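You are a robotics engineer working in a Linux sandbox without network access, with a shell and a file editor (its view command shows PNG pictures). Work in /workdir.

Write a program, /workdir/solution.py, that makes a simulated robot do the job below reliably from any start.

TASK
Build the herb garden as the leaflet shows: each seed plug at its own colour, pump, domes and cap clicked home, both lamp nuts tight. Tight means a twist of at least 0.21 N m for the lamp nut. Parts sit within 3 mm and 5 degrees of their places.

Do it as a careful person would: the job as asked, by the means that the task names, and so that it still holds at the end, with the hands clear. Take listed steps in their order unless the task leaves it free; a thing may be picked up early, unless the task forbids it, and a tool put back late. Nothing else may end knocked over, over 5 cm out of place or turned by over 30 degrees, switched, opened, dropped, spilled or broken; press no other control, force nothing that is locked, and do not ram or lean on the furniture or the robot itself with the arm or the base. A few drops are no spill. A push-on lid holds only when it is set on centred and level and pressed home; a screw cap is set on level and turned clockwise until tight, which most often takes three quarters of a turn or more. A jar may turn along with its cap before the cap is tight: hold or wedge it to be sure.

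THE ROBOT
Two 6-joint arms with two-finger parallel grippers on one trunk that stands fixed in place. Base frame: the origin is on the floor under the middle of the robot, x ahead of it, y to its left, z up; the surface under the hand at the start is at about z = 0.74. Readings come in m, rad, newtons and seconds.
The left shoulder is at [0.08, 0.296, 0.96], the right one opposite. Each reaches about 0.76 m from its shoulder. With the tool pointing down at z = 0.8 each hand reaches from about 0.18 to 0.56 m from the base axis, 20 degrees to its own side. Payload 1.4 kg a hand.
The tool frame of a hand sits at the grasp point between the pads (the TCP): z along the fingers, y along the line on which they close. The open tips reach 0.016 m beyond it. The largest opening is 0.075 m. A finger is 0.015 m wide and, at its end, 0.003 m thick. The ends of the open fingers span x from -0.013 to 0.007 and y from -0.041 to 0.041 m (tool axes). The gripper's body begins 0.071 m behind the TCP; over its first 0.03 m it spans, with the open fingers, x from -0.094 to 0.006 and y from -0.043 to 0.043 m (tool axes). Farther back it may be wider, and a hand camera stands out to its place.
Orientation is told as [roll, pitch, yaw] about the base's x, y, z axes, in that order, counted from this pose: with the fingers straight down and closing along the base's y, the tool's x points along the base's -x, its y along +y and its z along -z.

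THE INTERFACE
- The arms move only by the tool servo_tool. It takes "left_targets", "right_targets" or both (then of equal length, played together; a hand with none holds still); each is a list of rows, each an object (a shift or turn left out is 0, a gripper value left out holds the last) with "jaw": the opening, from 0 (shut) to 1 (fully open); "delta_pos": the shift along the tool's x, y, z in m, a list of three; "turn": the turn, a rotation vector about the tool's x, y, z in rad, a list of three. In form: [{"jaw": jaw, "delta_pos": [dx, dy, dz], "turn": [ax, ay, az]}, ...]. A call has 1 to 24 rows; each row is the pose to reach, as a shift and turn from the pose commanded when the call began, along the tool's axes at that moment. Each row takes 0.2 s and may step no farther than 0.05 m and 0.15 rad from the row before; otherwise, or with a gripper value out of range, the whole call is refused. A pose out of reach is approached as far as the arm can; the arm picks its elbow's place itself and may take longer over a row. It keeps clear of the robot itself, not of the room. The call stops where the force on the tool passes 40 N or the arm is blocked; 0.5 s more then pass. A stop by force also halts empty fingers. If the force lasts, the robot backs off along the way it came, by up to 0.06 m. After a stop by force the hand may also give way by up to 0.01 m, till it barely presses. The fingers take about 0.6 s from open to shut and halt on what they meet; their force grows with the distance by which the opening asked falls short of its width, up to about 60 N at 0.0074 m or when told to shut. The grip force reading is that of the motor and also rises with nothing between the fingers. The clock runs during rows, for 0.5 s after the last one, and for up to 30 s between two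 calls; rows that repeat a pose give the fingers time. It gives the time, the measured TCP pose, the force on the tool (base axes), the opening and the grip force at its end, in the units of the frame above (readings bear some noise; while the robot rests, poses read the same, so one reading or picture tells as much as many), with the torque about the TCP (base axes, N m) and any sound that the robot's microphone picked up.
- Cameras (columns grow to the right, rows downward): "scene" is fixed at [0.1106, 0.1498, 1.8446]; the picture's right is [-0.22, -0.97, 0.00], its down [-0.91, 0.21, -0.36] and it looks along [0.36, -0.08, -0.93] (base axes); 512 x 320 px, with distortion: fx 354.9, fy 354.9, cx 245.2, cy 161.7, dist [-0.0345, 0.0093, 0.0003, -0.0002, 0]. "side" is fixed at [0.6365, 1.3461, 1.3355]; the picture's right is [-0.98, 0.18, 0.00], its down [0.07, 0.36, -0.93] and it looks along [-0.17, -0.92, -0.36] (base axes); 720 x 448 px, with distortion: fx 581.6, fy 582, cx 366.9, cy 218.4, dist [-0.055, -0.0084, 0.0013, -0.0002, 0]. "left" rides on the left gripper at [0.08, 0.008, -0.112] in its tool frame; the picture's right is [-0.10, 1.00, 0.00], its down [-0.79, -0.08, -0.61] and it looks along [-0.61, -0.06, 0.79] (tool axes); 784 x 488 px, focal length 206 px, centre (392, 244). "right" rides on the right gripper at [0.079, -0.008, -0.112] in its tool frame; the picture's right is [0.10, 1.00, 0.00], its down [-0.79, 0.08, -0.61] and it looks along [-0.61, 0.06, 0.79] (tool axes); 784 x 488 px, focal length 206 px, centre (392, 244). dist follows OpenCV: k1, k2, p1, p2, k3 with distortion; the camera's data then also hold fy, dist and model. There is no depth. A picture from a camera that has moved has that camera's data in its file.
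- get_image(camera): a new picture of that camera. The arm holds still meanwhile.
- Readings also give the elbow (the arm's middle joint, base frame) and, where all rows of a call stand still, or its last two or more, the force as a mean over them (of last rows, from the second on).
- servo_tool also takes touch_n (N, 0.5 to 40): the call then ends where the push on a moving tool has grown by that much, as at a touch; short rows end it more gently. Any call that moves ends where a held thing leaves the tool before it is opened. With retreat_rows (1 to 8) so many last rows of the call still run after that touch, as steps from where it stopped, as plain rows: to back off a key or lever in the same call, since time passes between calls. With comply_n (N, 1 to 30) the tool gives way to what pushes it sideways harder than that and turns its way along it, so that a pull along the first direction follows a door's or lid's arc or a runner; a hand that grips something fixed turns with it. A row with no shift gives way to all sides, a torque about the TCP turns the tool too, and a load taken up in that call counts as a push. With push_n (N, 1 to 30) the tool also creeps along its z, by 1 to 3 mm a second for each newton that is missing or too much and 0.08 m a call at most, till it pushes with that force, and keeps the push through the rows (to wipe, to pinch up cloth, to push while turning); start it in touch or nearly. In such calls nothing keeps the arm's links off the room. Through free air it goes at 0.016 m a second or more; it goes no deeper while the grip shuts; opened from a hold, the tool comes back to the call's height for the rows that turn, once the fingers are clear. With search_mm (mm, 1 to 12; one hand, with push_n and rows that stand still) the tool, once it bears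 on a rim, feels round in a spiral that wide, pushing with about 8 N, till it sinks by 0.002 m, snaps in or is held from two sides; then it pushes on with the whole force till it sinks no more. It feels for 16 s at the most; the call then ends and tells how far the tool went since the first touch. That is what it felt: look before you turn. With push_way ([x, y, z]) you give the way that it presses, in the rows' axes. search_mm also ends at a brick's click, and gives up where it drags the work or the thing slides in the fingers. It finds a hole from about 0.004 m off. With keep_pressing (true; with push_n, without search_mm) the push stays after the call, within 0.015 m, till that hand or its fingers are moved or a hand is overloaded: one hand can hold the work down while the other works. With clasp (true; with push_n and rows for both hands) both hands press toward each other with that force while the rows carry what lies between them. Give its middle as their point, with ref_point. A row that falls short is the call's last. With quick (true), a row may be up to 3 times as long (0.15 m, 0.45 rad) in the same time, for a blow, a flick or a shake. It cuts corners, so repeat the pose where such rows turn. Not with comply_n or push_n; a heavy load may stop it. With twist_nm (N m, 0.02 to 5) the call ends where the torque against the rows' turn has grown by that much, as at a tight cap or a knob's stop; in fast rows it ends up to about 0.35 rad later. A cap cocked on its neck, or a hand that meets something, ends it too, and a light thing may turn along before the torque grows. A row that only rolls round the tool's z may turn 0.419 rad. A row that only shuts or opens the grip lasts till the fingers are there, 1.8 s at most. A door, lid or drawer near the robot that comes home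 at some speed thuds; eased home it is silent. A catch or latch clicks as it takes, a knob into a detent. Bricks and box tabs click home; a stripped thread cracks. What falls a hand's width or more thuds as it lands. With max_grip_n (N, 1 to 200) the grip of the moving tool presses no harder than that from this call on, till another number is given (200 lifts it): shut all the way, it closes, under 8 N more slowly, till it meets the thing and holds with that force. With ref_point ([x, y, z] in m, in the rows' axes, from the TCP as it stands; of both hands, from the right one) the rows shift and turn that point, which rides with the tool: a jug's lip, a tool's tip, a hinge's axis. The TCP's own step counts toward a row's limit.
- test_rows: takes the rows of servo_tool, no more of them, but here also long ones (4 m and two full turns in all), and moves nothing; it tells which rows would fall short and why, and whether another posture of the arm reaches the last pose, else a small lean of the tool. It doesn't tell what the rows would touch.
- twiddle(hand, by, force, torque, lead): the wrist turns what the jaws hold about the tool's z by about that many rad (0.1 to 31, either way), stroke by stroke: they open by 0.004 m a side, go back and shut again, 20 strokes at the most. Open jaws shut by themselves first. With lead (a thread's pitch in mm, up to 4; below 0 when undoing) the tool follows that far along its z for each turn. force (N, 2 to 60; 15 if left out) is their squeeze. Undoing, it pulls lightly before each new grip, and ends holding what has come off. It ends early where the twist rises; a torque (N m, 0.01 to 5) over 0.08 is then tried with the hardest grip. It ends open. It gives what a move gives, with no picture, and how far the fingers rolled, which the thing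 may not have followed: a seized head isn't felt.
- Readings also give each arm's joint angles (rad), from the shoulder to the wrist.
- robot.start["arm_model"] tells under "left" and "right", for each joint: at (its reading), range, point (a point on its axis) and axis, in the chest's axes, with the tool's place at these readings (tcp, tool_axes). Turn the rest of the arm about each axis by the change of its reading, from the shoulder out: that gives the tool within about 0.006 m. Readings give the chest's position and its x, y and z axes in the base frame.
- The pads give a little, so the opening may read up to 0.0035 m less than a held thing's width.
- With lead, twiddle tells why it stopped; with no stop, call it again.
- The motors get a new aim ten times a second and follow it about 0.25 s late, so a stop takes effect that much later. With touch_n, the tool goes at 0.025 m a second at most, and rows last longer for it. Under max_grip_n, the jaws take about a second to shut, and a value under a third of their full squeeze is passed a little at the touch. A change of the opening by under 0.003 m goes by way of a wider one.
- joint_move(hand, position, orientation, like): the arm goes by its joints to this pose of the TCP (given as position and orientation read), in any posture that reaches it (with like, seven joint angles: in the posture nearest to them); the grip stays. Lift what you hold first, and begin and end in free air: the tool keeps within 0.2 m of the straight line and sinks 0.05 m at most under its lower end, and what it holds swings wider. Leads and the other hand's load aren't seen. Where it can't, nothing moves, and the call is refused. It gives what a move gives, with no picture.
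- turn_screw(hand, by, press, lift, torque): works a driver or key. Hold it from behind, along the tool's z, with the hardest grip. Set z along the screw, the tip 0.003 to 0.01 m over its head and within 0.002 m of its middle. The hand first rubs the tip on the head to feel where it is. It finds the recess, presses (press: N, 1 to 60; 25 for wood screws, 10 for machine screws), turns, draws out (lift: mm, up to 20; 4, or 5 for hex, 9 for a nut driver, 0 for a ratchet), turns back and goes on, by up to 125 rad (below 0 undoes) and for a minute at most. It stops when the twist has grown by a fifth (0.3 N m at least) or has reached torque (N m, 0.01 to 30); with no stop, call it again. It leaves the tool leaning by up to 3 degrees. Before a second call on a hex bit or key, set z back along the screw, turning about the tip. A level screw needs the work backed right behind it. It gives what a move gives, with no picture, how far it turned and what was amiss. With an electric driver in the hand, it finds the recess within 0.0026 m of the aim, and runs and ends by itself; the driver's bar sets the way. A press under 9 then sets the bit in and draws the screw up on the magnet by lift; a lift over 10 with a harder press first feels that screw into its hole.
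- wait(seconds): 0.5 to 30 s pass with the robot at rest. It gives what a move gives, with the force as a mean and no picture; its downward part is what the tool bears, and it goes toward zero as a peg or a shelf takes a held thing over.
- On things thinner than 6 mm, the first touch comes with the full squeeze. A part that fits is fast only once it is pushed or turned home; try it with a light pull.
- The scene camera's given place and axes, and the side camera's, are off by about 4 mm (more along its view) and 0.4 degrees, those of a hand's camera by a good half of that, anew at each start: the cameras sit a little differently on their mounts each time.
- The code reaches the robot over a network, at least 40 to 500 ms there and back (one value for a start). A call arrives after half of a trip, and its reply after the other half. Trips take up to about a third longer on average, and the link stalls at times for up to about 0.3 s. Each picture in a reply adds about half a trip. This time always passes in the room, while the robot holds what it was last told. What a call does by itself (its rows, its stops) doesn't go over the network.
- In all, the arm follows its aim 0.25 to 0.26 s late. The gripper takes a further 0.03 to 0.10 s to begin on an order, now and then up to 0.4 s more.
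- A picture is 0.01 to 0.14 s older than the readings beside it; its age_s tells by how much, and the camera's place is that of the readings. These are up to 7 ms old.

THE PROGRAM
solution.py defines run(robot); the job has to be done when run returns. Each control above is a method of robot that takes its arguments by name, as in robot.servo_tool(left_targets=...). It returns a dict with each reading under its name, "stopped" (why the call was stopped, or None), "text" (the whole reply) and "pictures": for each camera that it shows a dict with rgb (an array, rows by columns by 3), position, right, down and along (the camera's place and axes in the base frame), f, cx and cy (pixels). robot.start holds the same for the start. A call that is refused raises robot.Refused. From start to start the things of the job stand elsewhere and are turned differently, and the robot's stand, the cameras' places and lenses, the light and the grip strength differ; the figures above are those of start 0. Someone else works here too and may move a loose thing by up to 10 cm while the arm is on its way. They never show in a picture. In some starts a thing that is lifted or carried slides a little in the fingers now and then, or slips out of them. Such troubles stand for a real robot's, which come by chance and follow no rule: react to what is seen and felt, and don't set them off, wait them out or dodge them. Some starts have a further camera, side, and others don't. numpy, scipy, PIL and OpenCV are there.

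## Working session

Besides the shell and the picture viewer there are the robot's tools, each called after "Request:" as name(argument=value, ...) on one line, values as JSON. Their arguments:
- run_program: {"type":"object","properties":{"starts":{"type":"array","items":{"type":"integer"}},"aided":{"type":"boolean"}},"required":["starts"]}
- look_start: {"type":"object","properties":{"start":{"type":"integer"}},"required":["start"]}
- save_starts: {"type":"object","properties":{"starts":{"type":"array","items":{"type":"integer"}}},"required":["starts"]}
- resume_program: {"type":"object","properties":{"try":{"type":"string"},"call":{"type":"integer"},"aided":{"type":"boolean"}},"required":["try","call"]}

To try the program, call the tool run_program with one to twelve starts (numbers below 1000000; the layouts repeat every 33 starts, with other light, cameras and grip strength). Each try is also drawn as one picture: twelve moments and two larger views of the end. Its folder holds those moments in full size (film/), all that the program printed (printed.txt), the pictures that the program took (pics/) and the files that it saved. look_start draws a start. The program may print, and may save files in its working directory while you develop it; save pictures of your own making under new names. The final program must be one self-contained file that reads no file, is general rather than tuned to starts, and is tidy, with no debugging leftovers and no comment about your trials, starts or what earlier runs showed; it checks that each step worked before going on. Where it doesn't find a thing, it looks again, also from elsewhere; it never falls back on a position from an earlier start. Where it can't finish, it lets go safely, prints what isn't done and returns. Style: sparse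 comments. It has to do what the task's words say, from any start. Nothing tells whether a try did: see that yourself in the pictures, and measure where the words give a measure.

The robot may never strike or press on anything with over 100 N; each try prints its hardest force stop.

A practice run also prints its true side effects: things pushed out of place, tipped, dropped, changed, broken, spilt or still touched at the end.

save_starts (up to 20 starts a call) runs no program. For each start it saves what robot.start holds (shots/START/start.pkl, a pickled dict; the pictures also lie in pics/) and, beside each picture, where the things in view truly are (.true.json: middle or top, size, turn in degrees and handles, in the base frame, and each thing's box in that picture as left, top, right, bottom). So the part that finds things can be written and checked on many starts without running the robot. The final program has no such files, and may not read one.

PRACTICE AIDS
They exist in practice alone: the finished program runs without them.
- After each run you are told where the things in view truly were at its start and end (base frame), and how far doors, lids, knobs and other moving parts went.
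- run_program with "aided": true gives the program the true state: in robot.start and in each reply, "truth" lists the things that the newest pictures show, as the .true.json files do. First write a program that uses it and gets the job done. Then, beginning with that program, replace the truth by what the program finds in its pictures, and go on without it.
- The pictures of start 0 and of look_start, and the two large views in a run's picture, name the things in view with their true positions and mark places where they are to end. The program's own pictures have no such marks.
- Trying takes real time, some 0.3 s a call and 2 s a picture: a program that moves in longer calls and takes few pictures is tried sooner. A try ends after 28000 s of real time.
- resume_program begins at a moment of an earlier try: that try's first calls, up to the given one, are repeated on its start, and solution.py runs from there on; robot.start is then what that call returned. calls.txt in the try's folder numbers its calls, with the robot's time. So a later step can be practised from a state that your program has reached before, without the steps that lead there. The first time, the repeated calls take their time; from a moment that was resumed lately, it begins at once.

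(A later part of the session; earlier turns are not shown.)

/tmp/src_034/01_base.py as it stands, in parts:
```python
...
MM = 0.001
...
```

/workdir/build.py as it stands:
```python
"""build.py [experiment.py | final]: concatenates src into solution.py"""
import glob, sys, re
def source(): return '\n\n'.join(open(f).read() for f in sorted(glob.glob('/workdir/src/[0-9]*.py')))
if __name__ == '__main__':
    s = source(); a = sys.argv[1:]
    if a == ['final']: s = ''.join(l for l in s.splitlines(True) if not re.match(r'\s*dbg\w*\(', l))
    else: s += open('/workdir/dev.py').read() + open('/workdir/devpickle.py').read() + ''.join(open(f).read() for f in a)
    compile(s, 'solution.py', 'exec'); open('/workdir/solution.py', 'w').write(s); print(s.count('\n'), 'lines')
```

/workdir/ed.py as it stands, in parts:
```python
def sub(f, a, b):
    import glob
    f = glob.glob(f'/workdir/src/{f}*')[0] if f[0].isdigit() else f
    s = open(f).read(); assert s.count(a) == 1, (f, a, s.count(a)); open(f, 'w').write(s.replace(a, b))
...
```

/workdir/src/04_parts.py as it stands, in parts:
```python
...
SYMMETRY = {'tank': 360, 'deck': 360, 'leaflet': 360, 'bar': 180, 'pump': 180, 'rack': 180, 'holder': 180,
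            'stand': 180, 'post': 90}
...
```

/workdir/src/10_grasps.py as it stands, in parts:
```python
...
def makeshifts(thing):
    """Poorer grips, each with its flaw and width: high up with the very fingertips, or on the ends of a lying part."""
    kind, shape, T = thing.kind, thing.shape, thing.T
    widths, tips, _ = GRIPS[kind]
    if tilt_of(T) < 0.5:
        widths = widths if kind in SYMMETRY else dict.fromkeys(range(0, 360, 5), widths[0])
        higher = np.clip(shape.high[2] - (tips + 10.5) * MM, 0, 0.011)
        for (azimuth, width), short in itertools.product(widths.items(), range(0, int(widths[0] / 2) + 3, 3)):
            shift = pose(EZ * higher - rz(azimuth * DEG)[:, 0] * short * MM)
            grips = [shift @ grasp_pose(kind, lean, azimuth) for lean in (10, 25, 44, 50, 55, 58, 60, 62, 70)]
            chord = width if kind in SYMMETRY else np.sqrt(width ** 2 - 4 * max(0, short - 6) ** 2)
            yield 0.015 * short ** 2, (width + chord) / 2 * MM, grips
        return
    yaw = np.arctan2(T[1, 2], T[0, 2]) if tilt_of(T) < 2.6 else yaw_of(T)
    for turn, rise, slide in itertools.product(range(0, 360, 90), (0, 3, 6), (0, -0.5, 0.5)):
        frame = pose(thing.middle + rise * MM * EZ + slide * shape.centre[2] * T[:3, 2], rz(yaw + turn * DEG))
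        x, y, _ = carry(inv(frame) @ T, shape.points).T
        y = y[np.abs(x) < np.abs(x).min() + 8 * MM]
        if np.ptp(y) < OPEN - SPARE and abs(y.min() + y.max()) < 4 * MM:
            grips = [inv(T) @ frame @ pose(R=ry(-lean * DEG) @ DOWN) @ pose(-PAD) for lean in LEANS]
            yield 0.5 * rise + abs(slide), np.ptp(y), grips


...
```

```bash
cd /workdir && sed -n 62,90p src/11_hands.py; cat src/12_job.py
```

```text
            if far:
                bias.update({arm: np.clip(bias[arm] + 0.5 * misses[arm][2], -0.005, 0.005) for arm in far})
                self.follow({arm: [arm.solve(raised(goals[arm], bias[arm] + rise)) for rise in (0.009, 0.01, 0.004, 0)]
                             for arm in far})
            elif near:
                self.trim({arm: goals[arm] for arm in near}, {arm: arm.T[:3, 3] for arm in near}, False)
            else:
                return

    def opening(self, thing, hold):
        """The opening that keeps the fingers midway between a part and its neighbours."""
        q, things, spare = hold.arm.solve(thing.T @ hold.G), self.obstacles(thing), SPARE
        while spare < 0.025 and clearance(arm_balls(hold.arm, q, hold.width + 2 * spare), things, 0) > MM:
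            spare += 3 * MM
        return min(hold.width + spare, OPEN)

    def grasp(self, thing, *holds):
        """Closes one hand or both on a part."""
        def goals(rise):
            return {hold.arm: raised(thing.T @ hold.G, rise) for hold in holds}

        world, rise, width = self.world, hover_height(thing.kind), holds[0].width
        arms, opening = list(goals(0)), min(self.opening(thing, hold) for hold in holds)
        self.go({arm: arm.solve(T) for arm, T in goals(rise).items()}, opening)
        thing.loosen(doubt((0.5, 0.5, 0), 0), np.eye(4))
        for arm in arms:
            match, = self.look(arm, thing)
            if thing.denied(match, 0.66 if thing.kind in SMALL and world.trust(thing.kind, thing.T) == 1 else SEEN):
                world.distrust(thing, max(0.5, match.support / 0.7))
# ---------------------------------------------------------------- the job

Step = namedtuple('Step', 'name kind action anchors arguments', defaults=[(), ()])
BAR_THICKNESS = 15.7 * MM
# The twist that the wrist reads on a tight nut: what is asked, the joints' friction and a margin.
TIGHT = 0.21 + 0.12 + 0.15
SLOPE = 2.7 * DEG
SWAY = doubt(0, (0.2, 0.2, 0))


def leaflet():
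    """The steps in their order; a fitted part's seat is given in mm on the part that an earlier step fitted."""
    def fit(name, kind, anchor, *seat):
        return Step(name, kind, 'fit', [anchor], (kind, *seat))

    yield Step('tank within reach', 'tank', 'draw_tank')
    yield fit('pump', 'pump', 'tank within reach', (0, 0, 7.5), [Gate(62, 6), Gate(5.5, 0.7, 2.5, 11)], 20, CLICK)
    yield fit('deck', 'deck', 'tank within reach', (0, 0, 62), [Gate(20, 0.8)], 30)
    for herb, (_, x) in HERBS.items():
        yield fit(f'{herb} basket', 'basket', 'deck', (x, 0, -31.3), [Gate(35.8, 1.4)], 60)
    for herb in HERBS:
        yield fit(f'{herb} plug', herb, f'{herb} basket', (0, 0, 4.3), [Gate(44.7, 2.2), Gate(25.7, 1.3)], 70)
    for herb in HERBS:
        yield fit(f'{herb} dome', 'dome', f'{herb} basket', (0, 0, 39.8), [Gate(23.5, 2.5), Gate(9.1, 0.9)], 20, CLICK)
    yield fit('cap', 'cap', 'deck', (0, 0, 6.4), [Gate(16.4, 0.9)], 20, CLICK)
    for k, x in enumerate((-POST_X, POST_X), 1):
        yield fit(f'post {k}', 'post', 'tank within reach', (x, 0, 40), [Gate(29.4, 0.6)], 57, 6)
    yield Step('lamp bar', 'bar', 'mount_bar', ['post 1', 'post 2'])
    for k in (1, 2):
        yield fit(f'nut {k}', 'nut', f'post {k}', (0, 0, 171), [Gate(3.5, 0.9, -2)], 40)
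    yield Step('nuts tight', 'nut', 'tighten', ['nut 1', 'nut 2'])


def between(A, B, share):
    return A @ small(difference(A, B) * share)


class Gardener(Handler):
    """The steps of the leaflet."""

    def __init__(self, robot):
        super().__init__(robot)
        self.done = {}

    def ends(self, T):
        """For each arm, the sign of x at the end of a long part that is nearer to it."""
        return {arm: arm.sign * np.sign(T[1, 0]) for arm in self.arms}

    def workplace(self, tank):
        """The pose, straight ahead of which the way is free, in which both sockets are best reached."""
        fixed, options = self.obstacles(tank, *self.world.all(*SMALL)), []
        ahead = np.sign(tank.T[1, 0]) * 90
        for x, y, turn in itertools.product(np.arange(0.41, 0.56, 0.005), np.arange(-0.12, 0.17, 0.01), range(-9, 10, 3)):
            T = pose((x, y, TABLE), rz((ahead + turn) * DEG))
            far = max(norm((carry(T, EX * end * POST_X * MM) - shoulder(arm.side)[:3, 3])[:2])
                      for arm, end in self.ends(T).items())
            options.append((far + 0.001 * abs(turn), T))
        bar = self.world.all('bar')
        for _, T in sorted(options, key=lambda option: option[0]):
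            balls = np.array([shape_balls(between(tank.T, T, share), tank.shape) for share in (0.35, 0.7, 1)])
            if clearance(balls[-1] - (0.004, 0, 0, 0), bar, 0) > 0.029 and clearance(balls, fixed, 0).min() > 0.008:
                return T
        raise Mishap('there is no room to draw the tank nearer')

    def end_holds(self, thing, way, places, without):
        """A hold for each arm, at its end of a long part, that serves all along a way, or None."""
        chosen, things = [], self.obstacles(thing, *without)
        for arm, end in self.ends(thing.T).items():
            holds = [hold for x, y in places
                     for hold in self.holds(thing, thing.T, range(-40, 51, 10), [arm], (end * x, y, 0), 0, without)]
            costs = [self.rate(arm, [T @ hold.G for T in way], hold.width + SPARE, 0, things, 0.04).max()
                     + 0.2 * self.rate(arm, [thing.T @ hold.G], hold.width + 0.026, 0, [thing])[0] for hold in holds]
            if min(costs, default=np.inf) == np.inf:
                return None
            chosen.append(holds[np.argmin(costs)])
        dbg('end holds', [hold.lean for hold in chosen])
        return chosen

    def draw_tank(self):
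        """Clears the way and draws the tank near enough to work on it with upright hands."""
        tank = self.world.the('tank')
        goal = self.workplace(tank)
        way = [between(tank.T, goal, share) for share in np.linspace(0, 1, 16)]
        movable = [thing for thing in self.world.all(*SMALL)
                   if clearance(shape_balls(thing.T, thing.shape), [tank], 0) > 0.01 or self.any_holds(thing, thing.T)]
        holds = self.end_holds(tank, way + [raised(goal, 0.04)], [(0.1655, y) for y in (-0.025, 0, 0.025)], movable)
        if not holds:
            raise Mishap('the tank is out of reach')
        dbg('tank goal', goal[:3, 3], yaw_of(goal) / DEG, [h.lean for h in holds])
        balls = np.vstack([shape_balls(T, tank.shape) for T in way]
                          + [arm_balls(h.arm, h.arm.reach(T @ h.G), h.width + SPARE) for T in way for h in holds])
        nuts = dict(zip(sorted(self.world.all('nut'), key=lambda nut: -nut.T[1, 3]), self.ends(goal).items()))
        for thing in sorted(movable, key=lambda thing: -thing.shape.high[2]):
            kept = [goal] + [pose(-0.06 * EX) @ goal] * (thing in nuts)
            room = min(clearance(shape_balls(T, tank.shape), [thing], 0) for T in kept)
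            if clearance(balls, [thing], 0) < 0.008 or room < (0.029 if thing in nuts else 0.015):
                puts = []
                if thing in nuts:
                    arm, end = nuts[thing]
                    puts = self.holds(thing, goal @ pose((end * POST_X * MM, 0, 0.21)), LEANS[:4], [arm])
                self.park(thing, puts, [Posed(T, tank.shape) for T in way + kept])
        dbg_save(self, 'cleared')
        self.grasp(tank, *holds)
        grips = {arm: inv(tank.T) @ arm.T for arm in self.arms}
        self.follow({arm: [arm.solve(T @ G) for T in way] for arm, G in grips.items()})
        beyond = dict.fromkeys(grips, 0)
        for _ in range(3):
            misses = {arm: (carry(goal @ G, PAD) - carry(arm.T, PAD)) * (1, 1, 0) for arm, G in grips.items()}
            dbg('  dragged', *[miss / MM for miss in misses.values()])
            if max(map(norm, misses.values())) < 7 * MM:
                break
            beyond = {arm: np.clip(beyond[arm] + 0.8 * misses[arm], -0.04, 0.04) for arm in grips}
            self.follow({arm: list(np.linspace(arm.aim, arm.solve(pose(beyond[arm]) @ goal @ G), 5)[1:])
                         for arm, G in grips.items()})
        self.jaws(self.arms, holds[0].width + SPARE)
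        tank.local = goal
        tank.forget(doubt((8, 5, 0.2), (0.05, 0.05, 2)))
        self.rise(self.arms, 0.04)
        for arm in self.arms:
            self.confirm(arm, tank)
        self.world.changed |= len(movable) < len(self.world.all(*SMALL))
        dbg('tank', difference(goal, tank.T) / doubt(1, 1))
        return tank

    def mount_bar(self, *posts):
        """Lays the bar over one stud and then the other, with a hand at each of its holes."""
        def seat():
            a, b = (carry(post.T, EZ * SHOULDER) for post in posts)
            return pose((a + b) / 2, rz(yaw + wrap(np.arctan2(b[1] - a[1], b[0] - a[0]) - yaw, np.pi)))

        def over(height, slope=0.0):
            T = raised(seat(), height)
            return pose(T[:3, 3], rx(slope) @ ry(-tilt * (0.3 + 0.7 * height / 0.04)) @ T[:3, :3])

        def poses(T):
            return {arm: T @ inv(local) for arm, local in in_hand.items()}

        def bring(way):
            self.follow({arm: [arm.solve(poses(T)[arm]) for T in way] for arm in self.arms})

        def sight(arm, anew=True):
            post = max(posts, key=lambda post: arm.sign * post.T[1, 3])
            bar.parent, bar.local = arm, in_hand[arm]
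            if anew:
                bar.forget(0)
                bar.loosen(doubt((1.5, 0.4, 1.5), (1, 1.5, 1)), arm.T)
                post.loosen(SWAY)
                self.confirm(arm, post, bar)
                in_hand[arm] = bar.local
            hole, stud = carry(bar.T, EX * self.ends(bar.T)[arm] * POST_X * MM), carry(post.T, EZ * post.shape.high[2])
            other, sloping = self.other(arm), poses(over(0.04, SLOPE))
            apart = (other.T - arm.T)[:3, 3]
            meant = np.r_[apart[:2], (sloping[other] - sloping[arm])[2, 3]]
            return {arm: Aim(hole, stud, 0), other: Aim(hole + apart, stud + meant, 0)}

        bar = self.world.the('bar')
        self.world.ground(bar, self.world.floor_under(bar.middle, bar))
        origin, yaw = bar.T, yaw_of(bar.T)
        for spans, tilt in itertools.product([(0.155, 0.17), (0.11, 0.13)], np.array([0, 3, 6, 9, 13]) * DEG):
            before = raised(between(origin, over(0.04), 0.3), 0.7 * (over(0.04) - origin)[2, 3])
            way = [between(A, B, share) for A, B in ((origin, before), (before, over(0.04)))
                   for share in np.linspace(0.1, 1, 10)]
            places = [(span, np.clip(0.26 - origin[0, 3], 0, 0.004) * origin[0, 1]) for span in spans]
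            holds = self.end_holds(bar, way + [over(0.04, SLOPE), over(0)], places, self.world.all('tank', 'deck'))
            if holds:
                break
        else:
            raise Mishap('the bar cannot be lifted over the posts')
        dbg('tilt', tilt / DEG, [hold.G[:2, 3] for hold in holds])
        self.grasp(bar, *holds)
        in_hand = {hold.arm: inv(pose(-hold.G[1, 3] * EY) @ hold.G) for hold in holds}
        self.left.held = self.right.held = bar
        try:
            for part in (way[:2], way[2:10], way[10:]):
                bring(part)
                for arm in self.arms:
                    sight(arm)
            self.glide(poses(over(0.04, SLOPE)))
            for arm in (self.right, self.left):
                self.enter(functools.partial(sight, arm), Gate(25, 1.1))
            self.glide(poses(over(-MM)), 0.004)
            studs = [(aim.mark - aim.point)[2] for aim in (sight(arm)[arm] for arm in self.arms)]
            dbg('studs', np.array(studs) / MM)
            if min(studs) < BAR_THICKNESS + 4 * MM:
                raise Mishap('the bar does not come down onto the posts')
        except Mishap:
            self.play({arm: [arm.q] for arm in self.arms})
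            reached = np.argmin([norm((poses(T)[self.left] - self.left.T)[:3, 3]) for T in way])
            self.glide(poses(way[reached]), 0.006)
            bring(way[reached::-1] + [origin])
            raise
        self.left.held = self.right.held = None
        bar.parent, bar.local = posts[0].parent, inv(posts[0].parent.T) @ seat()
        bar.forget(doubt((0.8, 0.8, 0.15), (0.5, 0.05, 0.25)))
        self.jaws(self.arms, holds[0].width + SPARE)
        self.rise(self.arms, 0.035)
        for arm in self.arms:
            self.look(arm, bar)
        dbg('bar', difference(seat(), bar.T) / doubt(1, 1))
        return bar

    def gap_under(self, arm, nut):
        """Looks how high a nut on its stud stands over the bar."""
        bar = self.world.the('bar')
        bar.loosen(doubt((0.5, 0.5, 0), (0.2, 0, 0.2)))
        nut.parent.loosen(SWAY)
        nut.loosen(doubt((0.2, 0.2, 0.8), 0))
        self.confirm(arm, bar, nut)
        x, y, z = (inv(bar.T) @ nut.T)[:3, 3]
        dbg('  nut at', np.array([abs(x) - POST_X * MM, y, z - BAR_THICKNESS]) / MM, 'tilt', (inv(bar.T) @ nut.T)[:2, 2] / DEG)
        return z - BAR_THICKNESS

    def start_nut(self, arm, seat):
        """Sets a nut on its stud, turns it into the thread and tries it with a light pull."""
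        nut, bar = arm.held, self.world.the('bar')
        self.thread(arm, seat)
        axis, way = pose(nut.T[:3, 3]), [arm.q]
        for k in range(1, 20):
            T = raised(axis @ pose(R=rz(-0.1 * k)) @ inv(axis) @ arm.T, -2 * MM)
            if arm.reach(raised(T, 0.02), 0.04) is None or arm.reach(T) is None:
                break
            way.append(arm.solve(T))
        self.play({arm: arm.lead(way + way[-1:])})
        down = arm.T
        dbg('  first stroke', len(way), arm.twist, (nut.T - seat.T)[:3, 3] / MM)
        self.play({arm: arm.lead(arm.line(raised(down, CLEAR), 0.002))})
        covariance = np.diag(doubt((1.5, 1.5, 3), (1, 1, 0.4)) ** 2)
        seen = fit([self.picture(arm)], raised(bar.T, 2 * MM), bar.shape, covariance, self.world.scene(bar))
        gap = (inv(seen.T) @ nut.T)[2, 3] - BAR_THICKNESS
        dbg('  pulled', (arm.T - down)[:3, 3] / MM, 'gap %.1f' % (gap / MM), seen.support, difference(bar.T, seen.T) / doubt(1, 1))
        if gap > 11 * MM or not arm.laden:
            raise Mishap('the nut has not caught its thread')
        self.press(arm, down, axis[:3, 3], [6])
        self.release(arm)

    def swing(self, arm, nut):
        """The grips on a nut along the longest clockwise turn that an arm can give it."""
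        things, runs = self.obstacles(nut, *self.world.all('bar', 'post')), []
        for lean in (15, 25, 35):
            grips = [grasp_pose('nut', lean, azimuth) for azimuth in range(175, -180, -7)]
            costs = self.rate(arm, [pose(nut.T[:3, 3]) @ G for G in grips], 0.055, 0.03, things)
            runs += [[G for G, _ in run] for free, run in itertools.groupby(zip(grips, costs < np.inf), lambda e: e[1])
                     if free]
        best = max(runs, key=lambda run: min(len(run), 26), default=[])[:26]
        if len(best) < 6:
            raise Mishap('there is no room to turn the nut')
        return best

    def stroke(self, nuts, swings):
        """Grips nuts, turns them till they resist and swings the open hands back. Tells the twist that each took at first."""
        poses = {arm: [pose(nut.T[:3, 3]) @ G for G in swings[arm]] for arm, nut in nuts.items()}
        self.approach({arm: way[0] for arm, way in poses.items()}, 2 * MM, 2 * MM)
        self.shut(nuts, 50)
        if min(arm.width for arm in nuts) < 0.024:
            raise Mishap('the fingers did not close on the nut')
        ways = {arm: [arm.solve(raised(T, -0.5 * MM)) for T in way] for arm, way in poses.items()}
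        self.play({arm: arm.lead(way[:2]) for arm, way in ways.items()})
        twists = {arm: arm.twist for arm in nuts}
        loose = {arm: arm.lead(way[2:]) for arm, way in ways.items() if twists[arm] < TIGHT}
        if loose:
            self.play(loose, twist_nm=float(np.clip(0.4 - max(twists[arm] for arm in loose), 0.08, 0.25)))
        dbg('  stroke', [(arm.side[0], twists[arm], arm.twist, round(arm.width / MM, 1)) for arm in nuts])
        self.jaws(nuts, 0.055)
        backs = {arm: way[np.argmax([T[:3, 1] @ arm.T[:3, 1] for T in way])::-2] + way[:1] for arm, way in poses.items()}
        self.follow({arm: [arm.solve(raised(T, 5 * MM)) for T in way] for arm, way in backs.items()}, quick=True)
        return twists

    def tighten(self, *nuts):
        """Turns both nuts, stroke by stroke, till they bear on the bar and take the twist that is asked."""
        loose = {self.nearer(nut.T): nut for nut in nuts}
        swings = {arm: self.swing(arm, nut) for arm, nut in loose.items()}
        self.go({arm: arm.solve(raised(pose(nut.T[:3, 3]) @ swings[arm][0], 0.025)) for arm, nut in loose.items()}, 0.055)
        for _ in range(10 + 400 // min(map(len, swings.values()))):
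            gaps = {arm: self.gap_under(arm, nut) for arm, nut in loose.items()}
            for arm, twist in self.stroke(loose, swings).items():
                if twist >= TIGHT and gaps[arm] > 3 * MM:
                    raise Mishap('a nut jams before it reaches the bar')
                if twist >= TIGHT:
                    del loose[arm]
                    self.rise([arm], 0.03)
            if not loose:
                return nuts[0]
        raise Mishap('a nut does not get tight')

    def nearer(self, T):
        """The arm on whose side of the tank a pose lies."""
        return self.left if T[1, 3] > self.world.the('tank').T[1, 3] else self.right

    def deliver(self, put, arm, place):
        """Puts a held part somewhere, and tries again as long as it stays in the hand."""
        for tries_left in (2, 1, 0):
            try:
                return put(arm, place)
            except Mishap as mishap:
                dbg('MISHAP in hand', mishap)
                self.play({arm: [arm.q]})
                if not (tries_left and arm.laden):
                    raise
                self.rise([arm], max(0.02, self.sunken(arm.held) + 0.012))
                arm.held.loosen(doubt((3, 0.3, 3), (1, 6, 1)), arm.T)
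                self.confirm(arm, arm.held)

    def park(self, thing, puts, reserved):
        """Moves a part clear of the reserved poses."""
        hold, T = self.plan(thing, puts, reserved)
        self.pick(thing, hold)
        self.deliver(self.set_down, hold.arm, T)

    def free(self, thing):
        """Moves the loose parts away that keep the hands from a part."""
        balls = shape_balls(thing.T, thing.shape)
        for other in sorted(self.world.all(*SMALL), key=lambda other: clearance(balls, [other], 0)):
            if other is not thing and not other.parent and clearance(balls, [other], 0) < 0.025:
                if not self.any_holds(thing, thing.T) and self.any_holds(other, other.T):
                    self.park(other, [], [thing])

    def fit(self, anchor, kind, *place):
        """Fetches a part, regripping it on the way if need be, and fits it."""
        seat = self.world.expected = Seat(anchor, kind, *place)
        loose = [thing for thing in self.world.all(kind) if thing not in self.done.values()]
        if not loose:
            raise Mishap(f'no {kind} is to be found')
        thing = min(loose, key=lambda thing: norm(thing.middle - seat.T[:3, 3]) / self.world.trust(kind, thing.T) ** 3)
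        for _ in range(5):
            puts = self.holds(thing, seat.T, seat.leans, [self.nearer(seat.T)] * (kind in ('post', 'nut')), rise=seat.overhead)
            puts = [put for put in puts if kind != 'post' or put.azimuth % 180 == 90]
            if not puts:
                raise Mishap(f'the place of the {kind} cannot be reached')
            if seat.bears(thing, *NEARLY * (seat.force == CLICK)) and self.world.trust(kind, thing.T) == 1:
                arm = puts[0].arm
                self.go({arm: arm.solve(raised(seat.T @ puts[0].G, hover_height(kind)))}, puts[0].width + SPARE)
                break
            self.free(thing)
            hold, T = self.plan(thing, puts)
            arm = hold.arm
            self.pick(thing, hold)
            if T is None:
                self.deliver(self.start_nut if kind == 'nut' else self.insert, arm, seat)
                break
            self.deliver(self.set_down, arm, T)
        else:
            raise Mishap(f'no grip on the {kind} serves to fit it')
        self.secure(arm, thing, seat)
        self.world.expected, self.clicked = None, False
        return thing

    def let_go(self):
        """Sets down what the hands still hold, opens them and lifts them clear."""
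        self.play({arm: [arm.q] for arm in self.arms})
        for arm in self.arms:
            thing = arm.held
            if arm.laden and thing.kind != 'bar':
                with contextlib.suppress(Mishap):
                    self.rise([arm], max(0.02, self.sunken(thing) + 0.012))
                for place in itertools.islice(self.spots(thing, [arm], []), 6):
                    with contextlib.suppress(Mishap):
                        if arm.laden:
                            self.set_down(arm, pose(place) @ resting(thing.kind, levelled(thing.kind, thing.T)[:3, :3]))
            if arm.held:
                self.world.lose(arm.held)
                arm.held = None
        shut = [arm for arm in self.arms if arm.shut]
        if shut:
            self.jaws(shut, max(arm.width for arm in shut) + SPARE)
        with contextlib.suppress(Mishap):
            self.rise(self.arms, 0.03)

    def left_to_do(self):
        things = self.world.things if self.world else []
        return [step for step in leaflet() if self.done.get(step.name) not in things]

    def build(self):
        """Works through the leaflet; after a mishap it lets go, looks round again and takes the step anew."""
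        failures, surprises = Counter(), 0
        while self.left_to_do():
            step = self.left_to_do()[0]
            try:
                if not self.world:
                    self.survey()
                    dbg_save(self, 'survey')
                elif self.world.changed:
                    known = list(self.world.things)
                    self.resurvey(step.kind)
                    for thing in self.world.all('post', *SMALL):
                        if thing not in known and not thing.parent:
                            self.inspect(thing)
                else:
                    self.done[step.name] = getattr(self, step.action)(*map(self.done.get, step.anchors), *step.arguments)
                    self.left.troubles, self.right.troubles, surprises = [], [], 0
                    dbg_save(self, step.name)
            except Mishap as mishap:
                dbg('MISHAP', step.name, mishap)
                surprises += isinstance(mishap, Surprise)
                if isinstance(mishap, Surprise) and surprises % 4:
                    continue
                failures[step.name] += 1
                for arm in self.arms:
                    arm.troubles.append(arm.q)
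                    arm.drag[:] = arm.FRICTION
                self.let_go()
                if failures[step.name] > 8:
                    raise
                if self.world:
                    self.world.changed = True


def run(robot):
    gardener = Gardener(robot)
    try:
        gardener.build()
    except (Mishap, robot.Refused) as mishap:
        print(f'Stopped: {mishap}. Not done:', ', '.join(step.name for step in gardener.left_to_do()))
    with contextlib.suppress(Mishap, robot.Refused):
        if gardener.left.shut or gardener.right.shut:
            gardener.let_go()
        gardener.withdraw(gardener.arms)
```

```bash
cd /workdir && cat > /tmp/e.py <<'EOF'
from ed import *
sub('10', """range(0, int(widths[0] / 2) + 3, 3)):""", """(0, 4, 8, 12)):""")
sub('10', """            chord = width if kind in SYMMETRY else np.sqrt(width ** 2 - 4 * max(0, short - 6) ** 2)
            yield 0.015 * short ** 2, (width + chord) / 2 * MM, grips
""", """            yield 0.015 * short ** 2, width * MM, grips
""")
EOF
PYTHONPATH=. python /tmp/e.py && python build.py && cat dry.sh exp/fake.py; cat /tmp/l.txt; cat src/08_arm.py
```

```text
2690 lines
#!/bin/bash
cat ${1:-exp/layouts.txt} | xargs -P2 -n2 timeout 400 python exp/fake.py 2>&1 | sed -E 's/basket/bk/g; s/basil|thyme|dill|chive/pl/g; s/dome/do/g; s/0[0-9][0-9]_start//; s/ T-?[0-5]\b//g' > /tmp/fake.txt
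grep -A1 -E "MISHAP|Error" /tmp/fake.txt | cut -c1-300
awk '/ sim /{n=0;t="";for(i=1;i<=NF;i++){if($i=="v")n++;if($i~/^T/)t=t" "$(i-1)$i;if($i~/:[lr](4[48]|5[258]|6[02])$/)t=t" "$i};printf "%s c%s v%d%s; ",$1,$5,n,t}' /tmp/fake.txt
"""dry run of the plans with a perfect robot and no pictures"""
import sys;sys.path[:0]=['/workdir','/workdir/exp']
import off
from off import *
from cache import surveyed
class Fake(Gardener):
    t=0
    def play(s,ways,width=None,**o):
        s.t+=0.9+0.2*max(map(len,ways.values()))
        for a,w in ways.items():
            a.q=a.aim=w[-1];a.posture=Posture(a.model,a.q,np.zeros(6),a.posture)
            if width is not None: a.width=width or s.want;a.squeeze=60
        return True
    def press(s,*a): super().press(*a);s.clicked=True
    def gap_under(s,a,n): return 0
    def stroke(s,n,g): off.dbg('swing',[len(x) for x in g.values()]);s.want=0.03;return dict.fromkeys(super().stroke(n,g),1)
    def grasp(s,t,*h): s.want=h[0].width;super().grasp(t,*h)
    def look(s,arm,*things): s.t+=0.5;return [Match(t.T,1,100) for t in things]
    def survey(s): pass
    def resurvey(s,*a): s.world.changed=False;off.dbg('swing','RESURVEY')
    def picture(s,a): pass
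    def let_go(s): raise
Arm.lead=lambda s,w:list(w);Arm.friction=lambda s,q,w:w*1e-9;Arm.pushing=lambda s,q,f,p:q
def fake(run):
    f=f'/workdir/cache/w{run}.pkl'
    if run>'027' and os.path.exists(f'/workdir/runs/{run}/state_survey.pkl'): G=load_state(run,'survey')
    else:
        if not os.path.exists(f):
            G,V,spots=surveyed(run);G.world=World(G.belief,V);G.world.survey(V,spots);open(f,'wb').write(dumps(G))
        G=off._U(open(f,'rb')).load()
    G.__class__=Fake;G.done={};G.world.changed=False;G.clicked=False
    G.world.lost,G.world.misgivings,G.world.expected=set(),[],None
    for a in G.arms: a.drag=np.array([a.FRICTION]*2);a.adrift=False
    return G
if os.environ.get('MODE')=='A':
    _st=list(leaflet());_k=[s.name for s in _st].index('post 1');off.leaflet=lambda:_st[:3]+_st[_k:]
    _sp=Planner.spots;Planner.spots=lambda s,t,*a:(p for p in _sp(s,t,*a) if t.kind=='deck' or p[2]<TABLE+0.01)
if __name__=='__main__':
  v='-v' in sys.argv
  for run in [a for a in sys.argv[1:] if a!='-v']:
    log=[];off.dbg=lambda *a:(log.append(a),v and print(*a));off.fit=fit;G=fake(run);t0=time.process_time();off.fit=lambda v,T,*a:Match(raised(T,0.005),1)
    try: G.build()
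    except Mishap as e:
        import traceback;print('MISHAP',e,[f'{f.name}:{f.lineno}' for f in traceback.extract_tb(e.__traceback__)][1:])
    print(run,'sim %.0f cpu %.0f'%(G.t,time.process_time()-t0),*[l[1][:2] for l in log if l[0]=='tank goal'],' '.join({'pick':lambda:f'{l[1]}:{l[2][0]}{l[4]}','set down':lambda:'v','swing':lambda:f's{l[1]}','end holds':lambda:str(l[1]),'tight route':lambda:'T%.0f'%(l[1]*1000)}.get(l[0])() for l in log if l[0] in('swing','end holds','pick','set down','tight route')))
024_start108
024_start116
025_start124
024_start114
024_start106
013_start8
024_start111
# ---------------------------------------------------------------- arms

class Mishap(Exception):
    """A step did not go as it should."""


class Surprise(Mishap):
    """A closer look calls for another plan; nothing has been touched."""


class Arm:
    """One arm: what it was told, what it reads and where its hand truly is."""

    FRICTION = np.array([8.5, 8, 6.5, 7.5, 13, 13]) / 1000
    STIFFNESS = np.array([80, 80, 80, 10, 10, 10])

    def __init__(self, robot, belief, side):
        self.side, self.sign = side, SIDES[side]
        self.model = ArmModel(belief, side)
        self.posture = self.held = None
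        self.shut, self.adrift, self.troubles = False, False, []
        self.balance = np.ones(3, np.float32)
        self.drag = np.array([self.FRICTION, self.FRICTION])
        self.aim = self.command = self.angles(robot.start)
        self.read(robot.start)
        picture = robot.get_image(camera=side)['pictures'][side]
        lens = pose(picture['position'], rot(rotvec(np.c_[picture['right'], picture['down'], picture['along']])))
        self.camera = Frame(belief, inv(shoulder(side) @ forward(self.aim)) @ lens, doubt((1.6, 2, 3), 0.22), self)

    def mirrored(self, q):
        """The left arm's joint angles, turned into this arm's."""
        return np.array(q) * (self.sign, 1, 1, 1, self.sign, self.sign)

    def angles(self, reply):
        """The joint readings, made finer by the tool's position, which is told with more digits."""
        q = reply[self.side + '_joint angles']
        q = self.mirrored([-q[0], q[1], q[3], q[4], q[5] - np.pi / 2, q[6]])
        miss = reply[self.side + '_position'] - (shoulder(self.side) @ forward(q))[:3, 3]
        return q + 0.3 * np.linalg.pinv(levers(q)[:3]) @ miss

    def told(self, q):
        self.command, self.aim = q, q - self.bearing(q)

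    def read(self, reply):
        q = self.angles(reply)
        self.width, self.squeeze = reply[self.side + '_width'], reply[self.side + '_gripper_force']
        self.twist = reply[self.side + '_wrist_torque'][2]
        if not self.posture or (q != self.posture.q).any():
            drive = np.clip((self.aim - q) / (0.5 * self.friction(q, 1)), -1, 1)
            drive[4] = np.clip(drive[4] - self.model.weight(q)[4] / 0.06, -1, 1)
            self.posture = Posture(self.model, q, drive, self.posture)
            self.q = q - self.model.backlash.value * drive

    @property
    def T(self):
        return self.posture.T

    @property
    def laden(self):
        """Whether the part that it took is still between the fingers."""
        return self.held and self.width > 4 * MM

    def jacobian(self):
        return self.posture.jacobian()

    def levers(self, point):
        return levers(self.posture.angles, carry(inv(self.T), point))

    def predict(self, q):
        return self.model.base.T @ forward(q + self.model.error(q) + self.posture.value)

    def trunk_gap(self, q):
        """How far the hand is from the space that the robot keeps clear round its trunk."""
        T, balls = shoulder(self.side) @ forward(q), hand_balls(0.06)
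        x, y, z = carry(T, balls[:, :3]).T
        gaps = np.maximum(np.minimum(np.maximum(x - 0.175, z - 0.865), x - 0.115), np.abs(y) - 0.475)
        return (gaps - balls[:, 3] - 0.01 * (balls[:, 3] > 0)).min()

    def reach(self, T, margin=0.07):
        """Rough joint angles for a pose of the hand, or None."""
        true = inverse(inv(self.model.base.T) @ T)
        q = None if true is None else true - self.model.offset.value
        if joint_margin(q) >= margin and (T[0, 3] > 0.38 or self.trunk_gap(q) > 0.1 * margin - 0.005):
            return q
        return None

    def solve(self, T):
        q = self.reach(T, 0)
        if q is None:
            raise Mishap('a pose is out of reach')
        true = q + self.model.offset.value - self.posture.value
        for _ in range(4):
            q = true - self.model.error(q)
        return q

    def line(self, T, step=0.012, turn=0.08):
        """Joint angles along the straight way to a pose."""
        start = self.T
        twist = difference(start, T)
        count = int(max(norm(twist[:3]) / step, norm(twist[3:]) / turn)) + 1
        return [self.solve(start @ small(twist * (k + 1) / count)) for k in range(count)]

    def friction(self, q, way):
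        """How far each joint stays behind its aim when it goes one way or the other."""
        return way * (np.where(way > 0, *self.drag) + 0.1 * np.abs(self.model.weight(q)) / self.STIFFNESS)

    def learn(self, way):
        """Corrects the friction by where the joints stopped."""
        excess = np.clip(way * (self.aim - self.q - self.friction(self.q, way)), -0.012, 0.012)
        self.drag = np.clip(self.drag + 0.3 * excess * [way > 0, way < 0], 0, 0.04)

    def lead(self, way):
        """Aims that run ahead of a way by as much as friction holds each joint back."""
        strain, aims = (self.aim - self.q) / self.friction(self.q, 1), []
        for before, q in zip([self.q] + way, way):
            strain = np.clip(0.4 * np.clip(strain, -1, 1) + (q - before) / 0.002, -1, 1)
            aims.append(q + self.friction(q, strain))
        return aims

    def bearing(self, q):
        """What has to be added to an aim to bear the load."""
        return WEIGHTS.get(self.held and self.held.kind, 0) * levers(q)[2] / self.STIFFNESS

    def pushing(self, q, force, point):
        """The aim at which the arm, held at q, pushes through a point of the room."""
        give = force @ levers(q + self.model.offset.value, carry(inv(self.predict(q)), point))[:3] / self.STIFFNESS
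        return q + give + self.friction(q, np.clip(give / 0.02, -1, 1)) * (0, 1, 1, 0, 0, 0)


def rows_needed(start, end, shift, turn):
    for count in itertools.count(max(1, int(np.abs(end - start).max() / turn / 2))):
        poses = [forward(q) for q in np.linspace(start, end, count + 1)]
        steps = np.array([difference(a, b) for a, b in zip(poses, poses[1:])])
        if norm(steps[:, :3], axis=1).max() <= shift and norm(steps[:, 3:], axis=1).max() <= turn:
            return count


def sweep(*corners):
    """Joint angles from the first corner through the others, a row apart and slower toward the end."""
    way = [q for a, b in zip(corners, corners[1:]) for q in np.linspace(a, b, rows_needed(a, b, 0.035, 0.12), False)]
    return way[1:] + [way[-1] + share * (corners[-1] - way[-1]) for share in (0.65, 0.93, 1)]


def settling(way):
    """Rows to stand still after a way: a nearly stretched arm is slow to come to rest."""
    delay = 7 / (np.array(way)[::-1, 2] - STRAIGHT)
    return max(1, int((np.abs(delay - delay[0]) - np.arange(len(way))).max()) - 1)


class Body:
    """Both arms and the calls that drive them."""

    def __init__(self, robot):
        self.robot = robot
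        self.belief, self.clicked = Belief(), False
        self.arms = self.left, self.right = [Arm(robot, self.belief, side) for side in SIDES]

    def play(self, ways, width=None, **options):
        """Sends the arms through their aims, side by side. Tells whether they got to the end."""
        jaw = {} if width is None else {'jaw': float(np.clip(width / OPEN, 0, 1))}
        ways = {arm: [q + arm.bearing(q) for q in way] for arm, way in ways.items()}
        for arm in ways if jaw else ():
            arm.shut = width == 0
        rows, pace = [np.array([arm.command for arm in ways])], 3 if options.get('quick') else 1
        for k in range(max(map(len, ways.values()))):
            aims = np.clip([way[min(k, len(way) - 1)] for way in ways.values()], JOINT_LOW - 0.02, JOINT_HIGH + 0.02)
            count = max(rows_needed(a, b, 0.049 * pace, 0.148 * pace) for a, b in zip(rows[-1], aims))
            rows.extend(np.linspace(rows[-1], aims, count + 1)[1:])
        for first in range(1, len(rows), 24):
            part = dict(zip(ways, np.swapaxes(rows[first:first + 24], 0, 1)))
            for arm, aims in part.items():
                steps = [difference(forward(arm.command), forward(q)).round(7).tolist() for q in aims]
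                options[arm.side + '_targets'] = [dict(delta_pos=step[:3], turn=step[3:], **jaw) for step in steps]
            reply = self.robot.servo_tool(**options)
            for sound in re.findall('snap|pop', reply['text'].partition('heard:')[2]):
                self.clicked = sound == 'snap'
            dbg_reply(reply)
            halted = bool(reply['stopped']) or 'hand out of reach' in reply['text']
            for arm in self.arms:
                arm.adrift |= halted
                if halted or arm in ways:
                    arm.told(arm.angles(reply) if halted else part[arm][-1])
                arm.read(reply)
            for arm in self.arms:
                if arm.adrift:
                    self.stand_still(arm, reply)
            if halted:
                return False
        return True

    def stand_still(self, arm, reply):
        """After a stop an arm's commanded pose is not quite known; this makes it the one that the arm reads."""
        with contextlib.suppress(self.robot.Refused):
            rested = self.robot.joint_move(hand=arm.side, position=reply[arm.side + '_position'],
                                           orientation=reply[arm.side + '_orientation'],
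                                           like=reply[arm.side + '_joint angles'])
            arm.told(arm.angles(reply))
            arm.read(rested)
            arm.adrift = bool(rested['stopped'])
            dbg('    resynced', arm.side, rested['stopped'])

    def other(self, arm):
        return self.left if arm is self.right else self.right

    def picture(self, arm):
        return View(arm, self.other(arm), self.robot.get_image(camera=arm.side)['pictures'][arm.side])
```

```bash
cd /workdir && timeout 500 ./dry.sh /tmp/l.txt
```

```text
124 c13 v8; 114 c18 v9; 108 c14 v7 do:r20T-7; 116 c19 v10 vT-7 do:r40T-8; 111 c12 v7; 106 c16 v9 nut:l20T-6; 8 c18 v9; 
```

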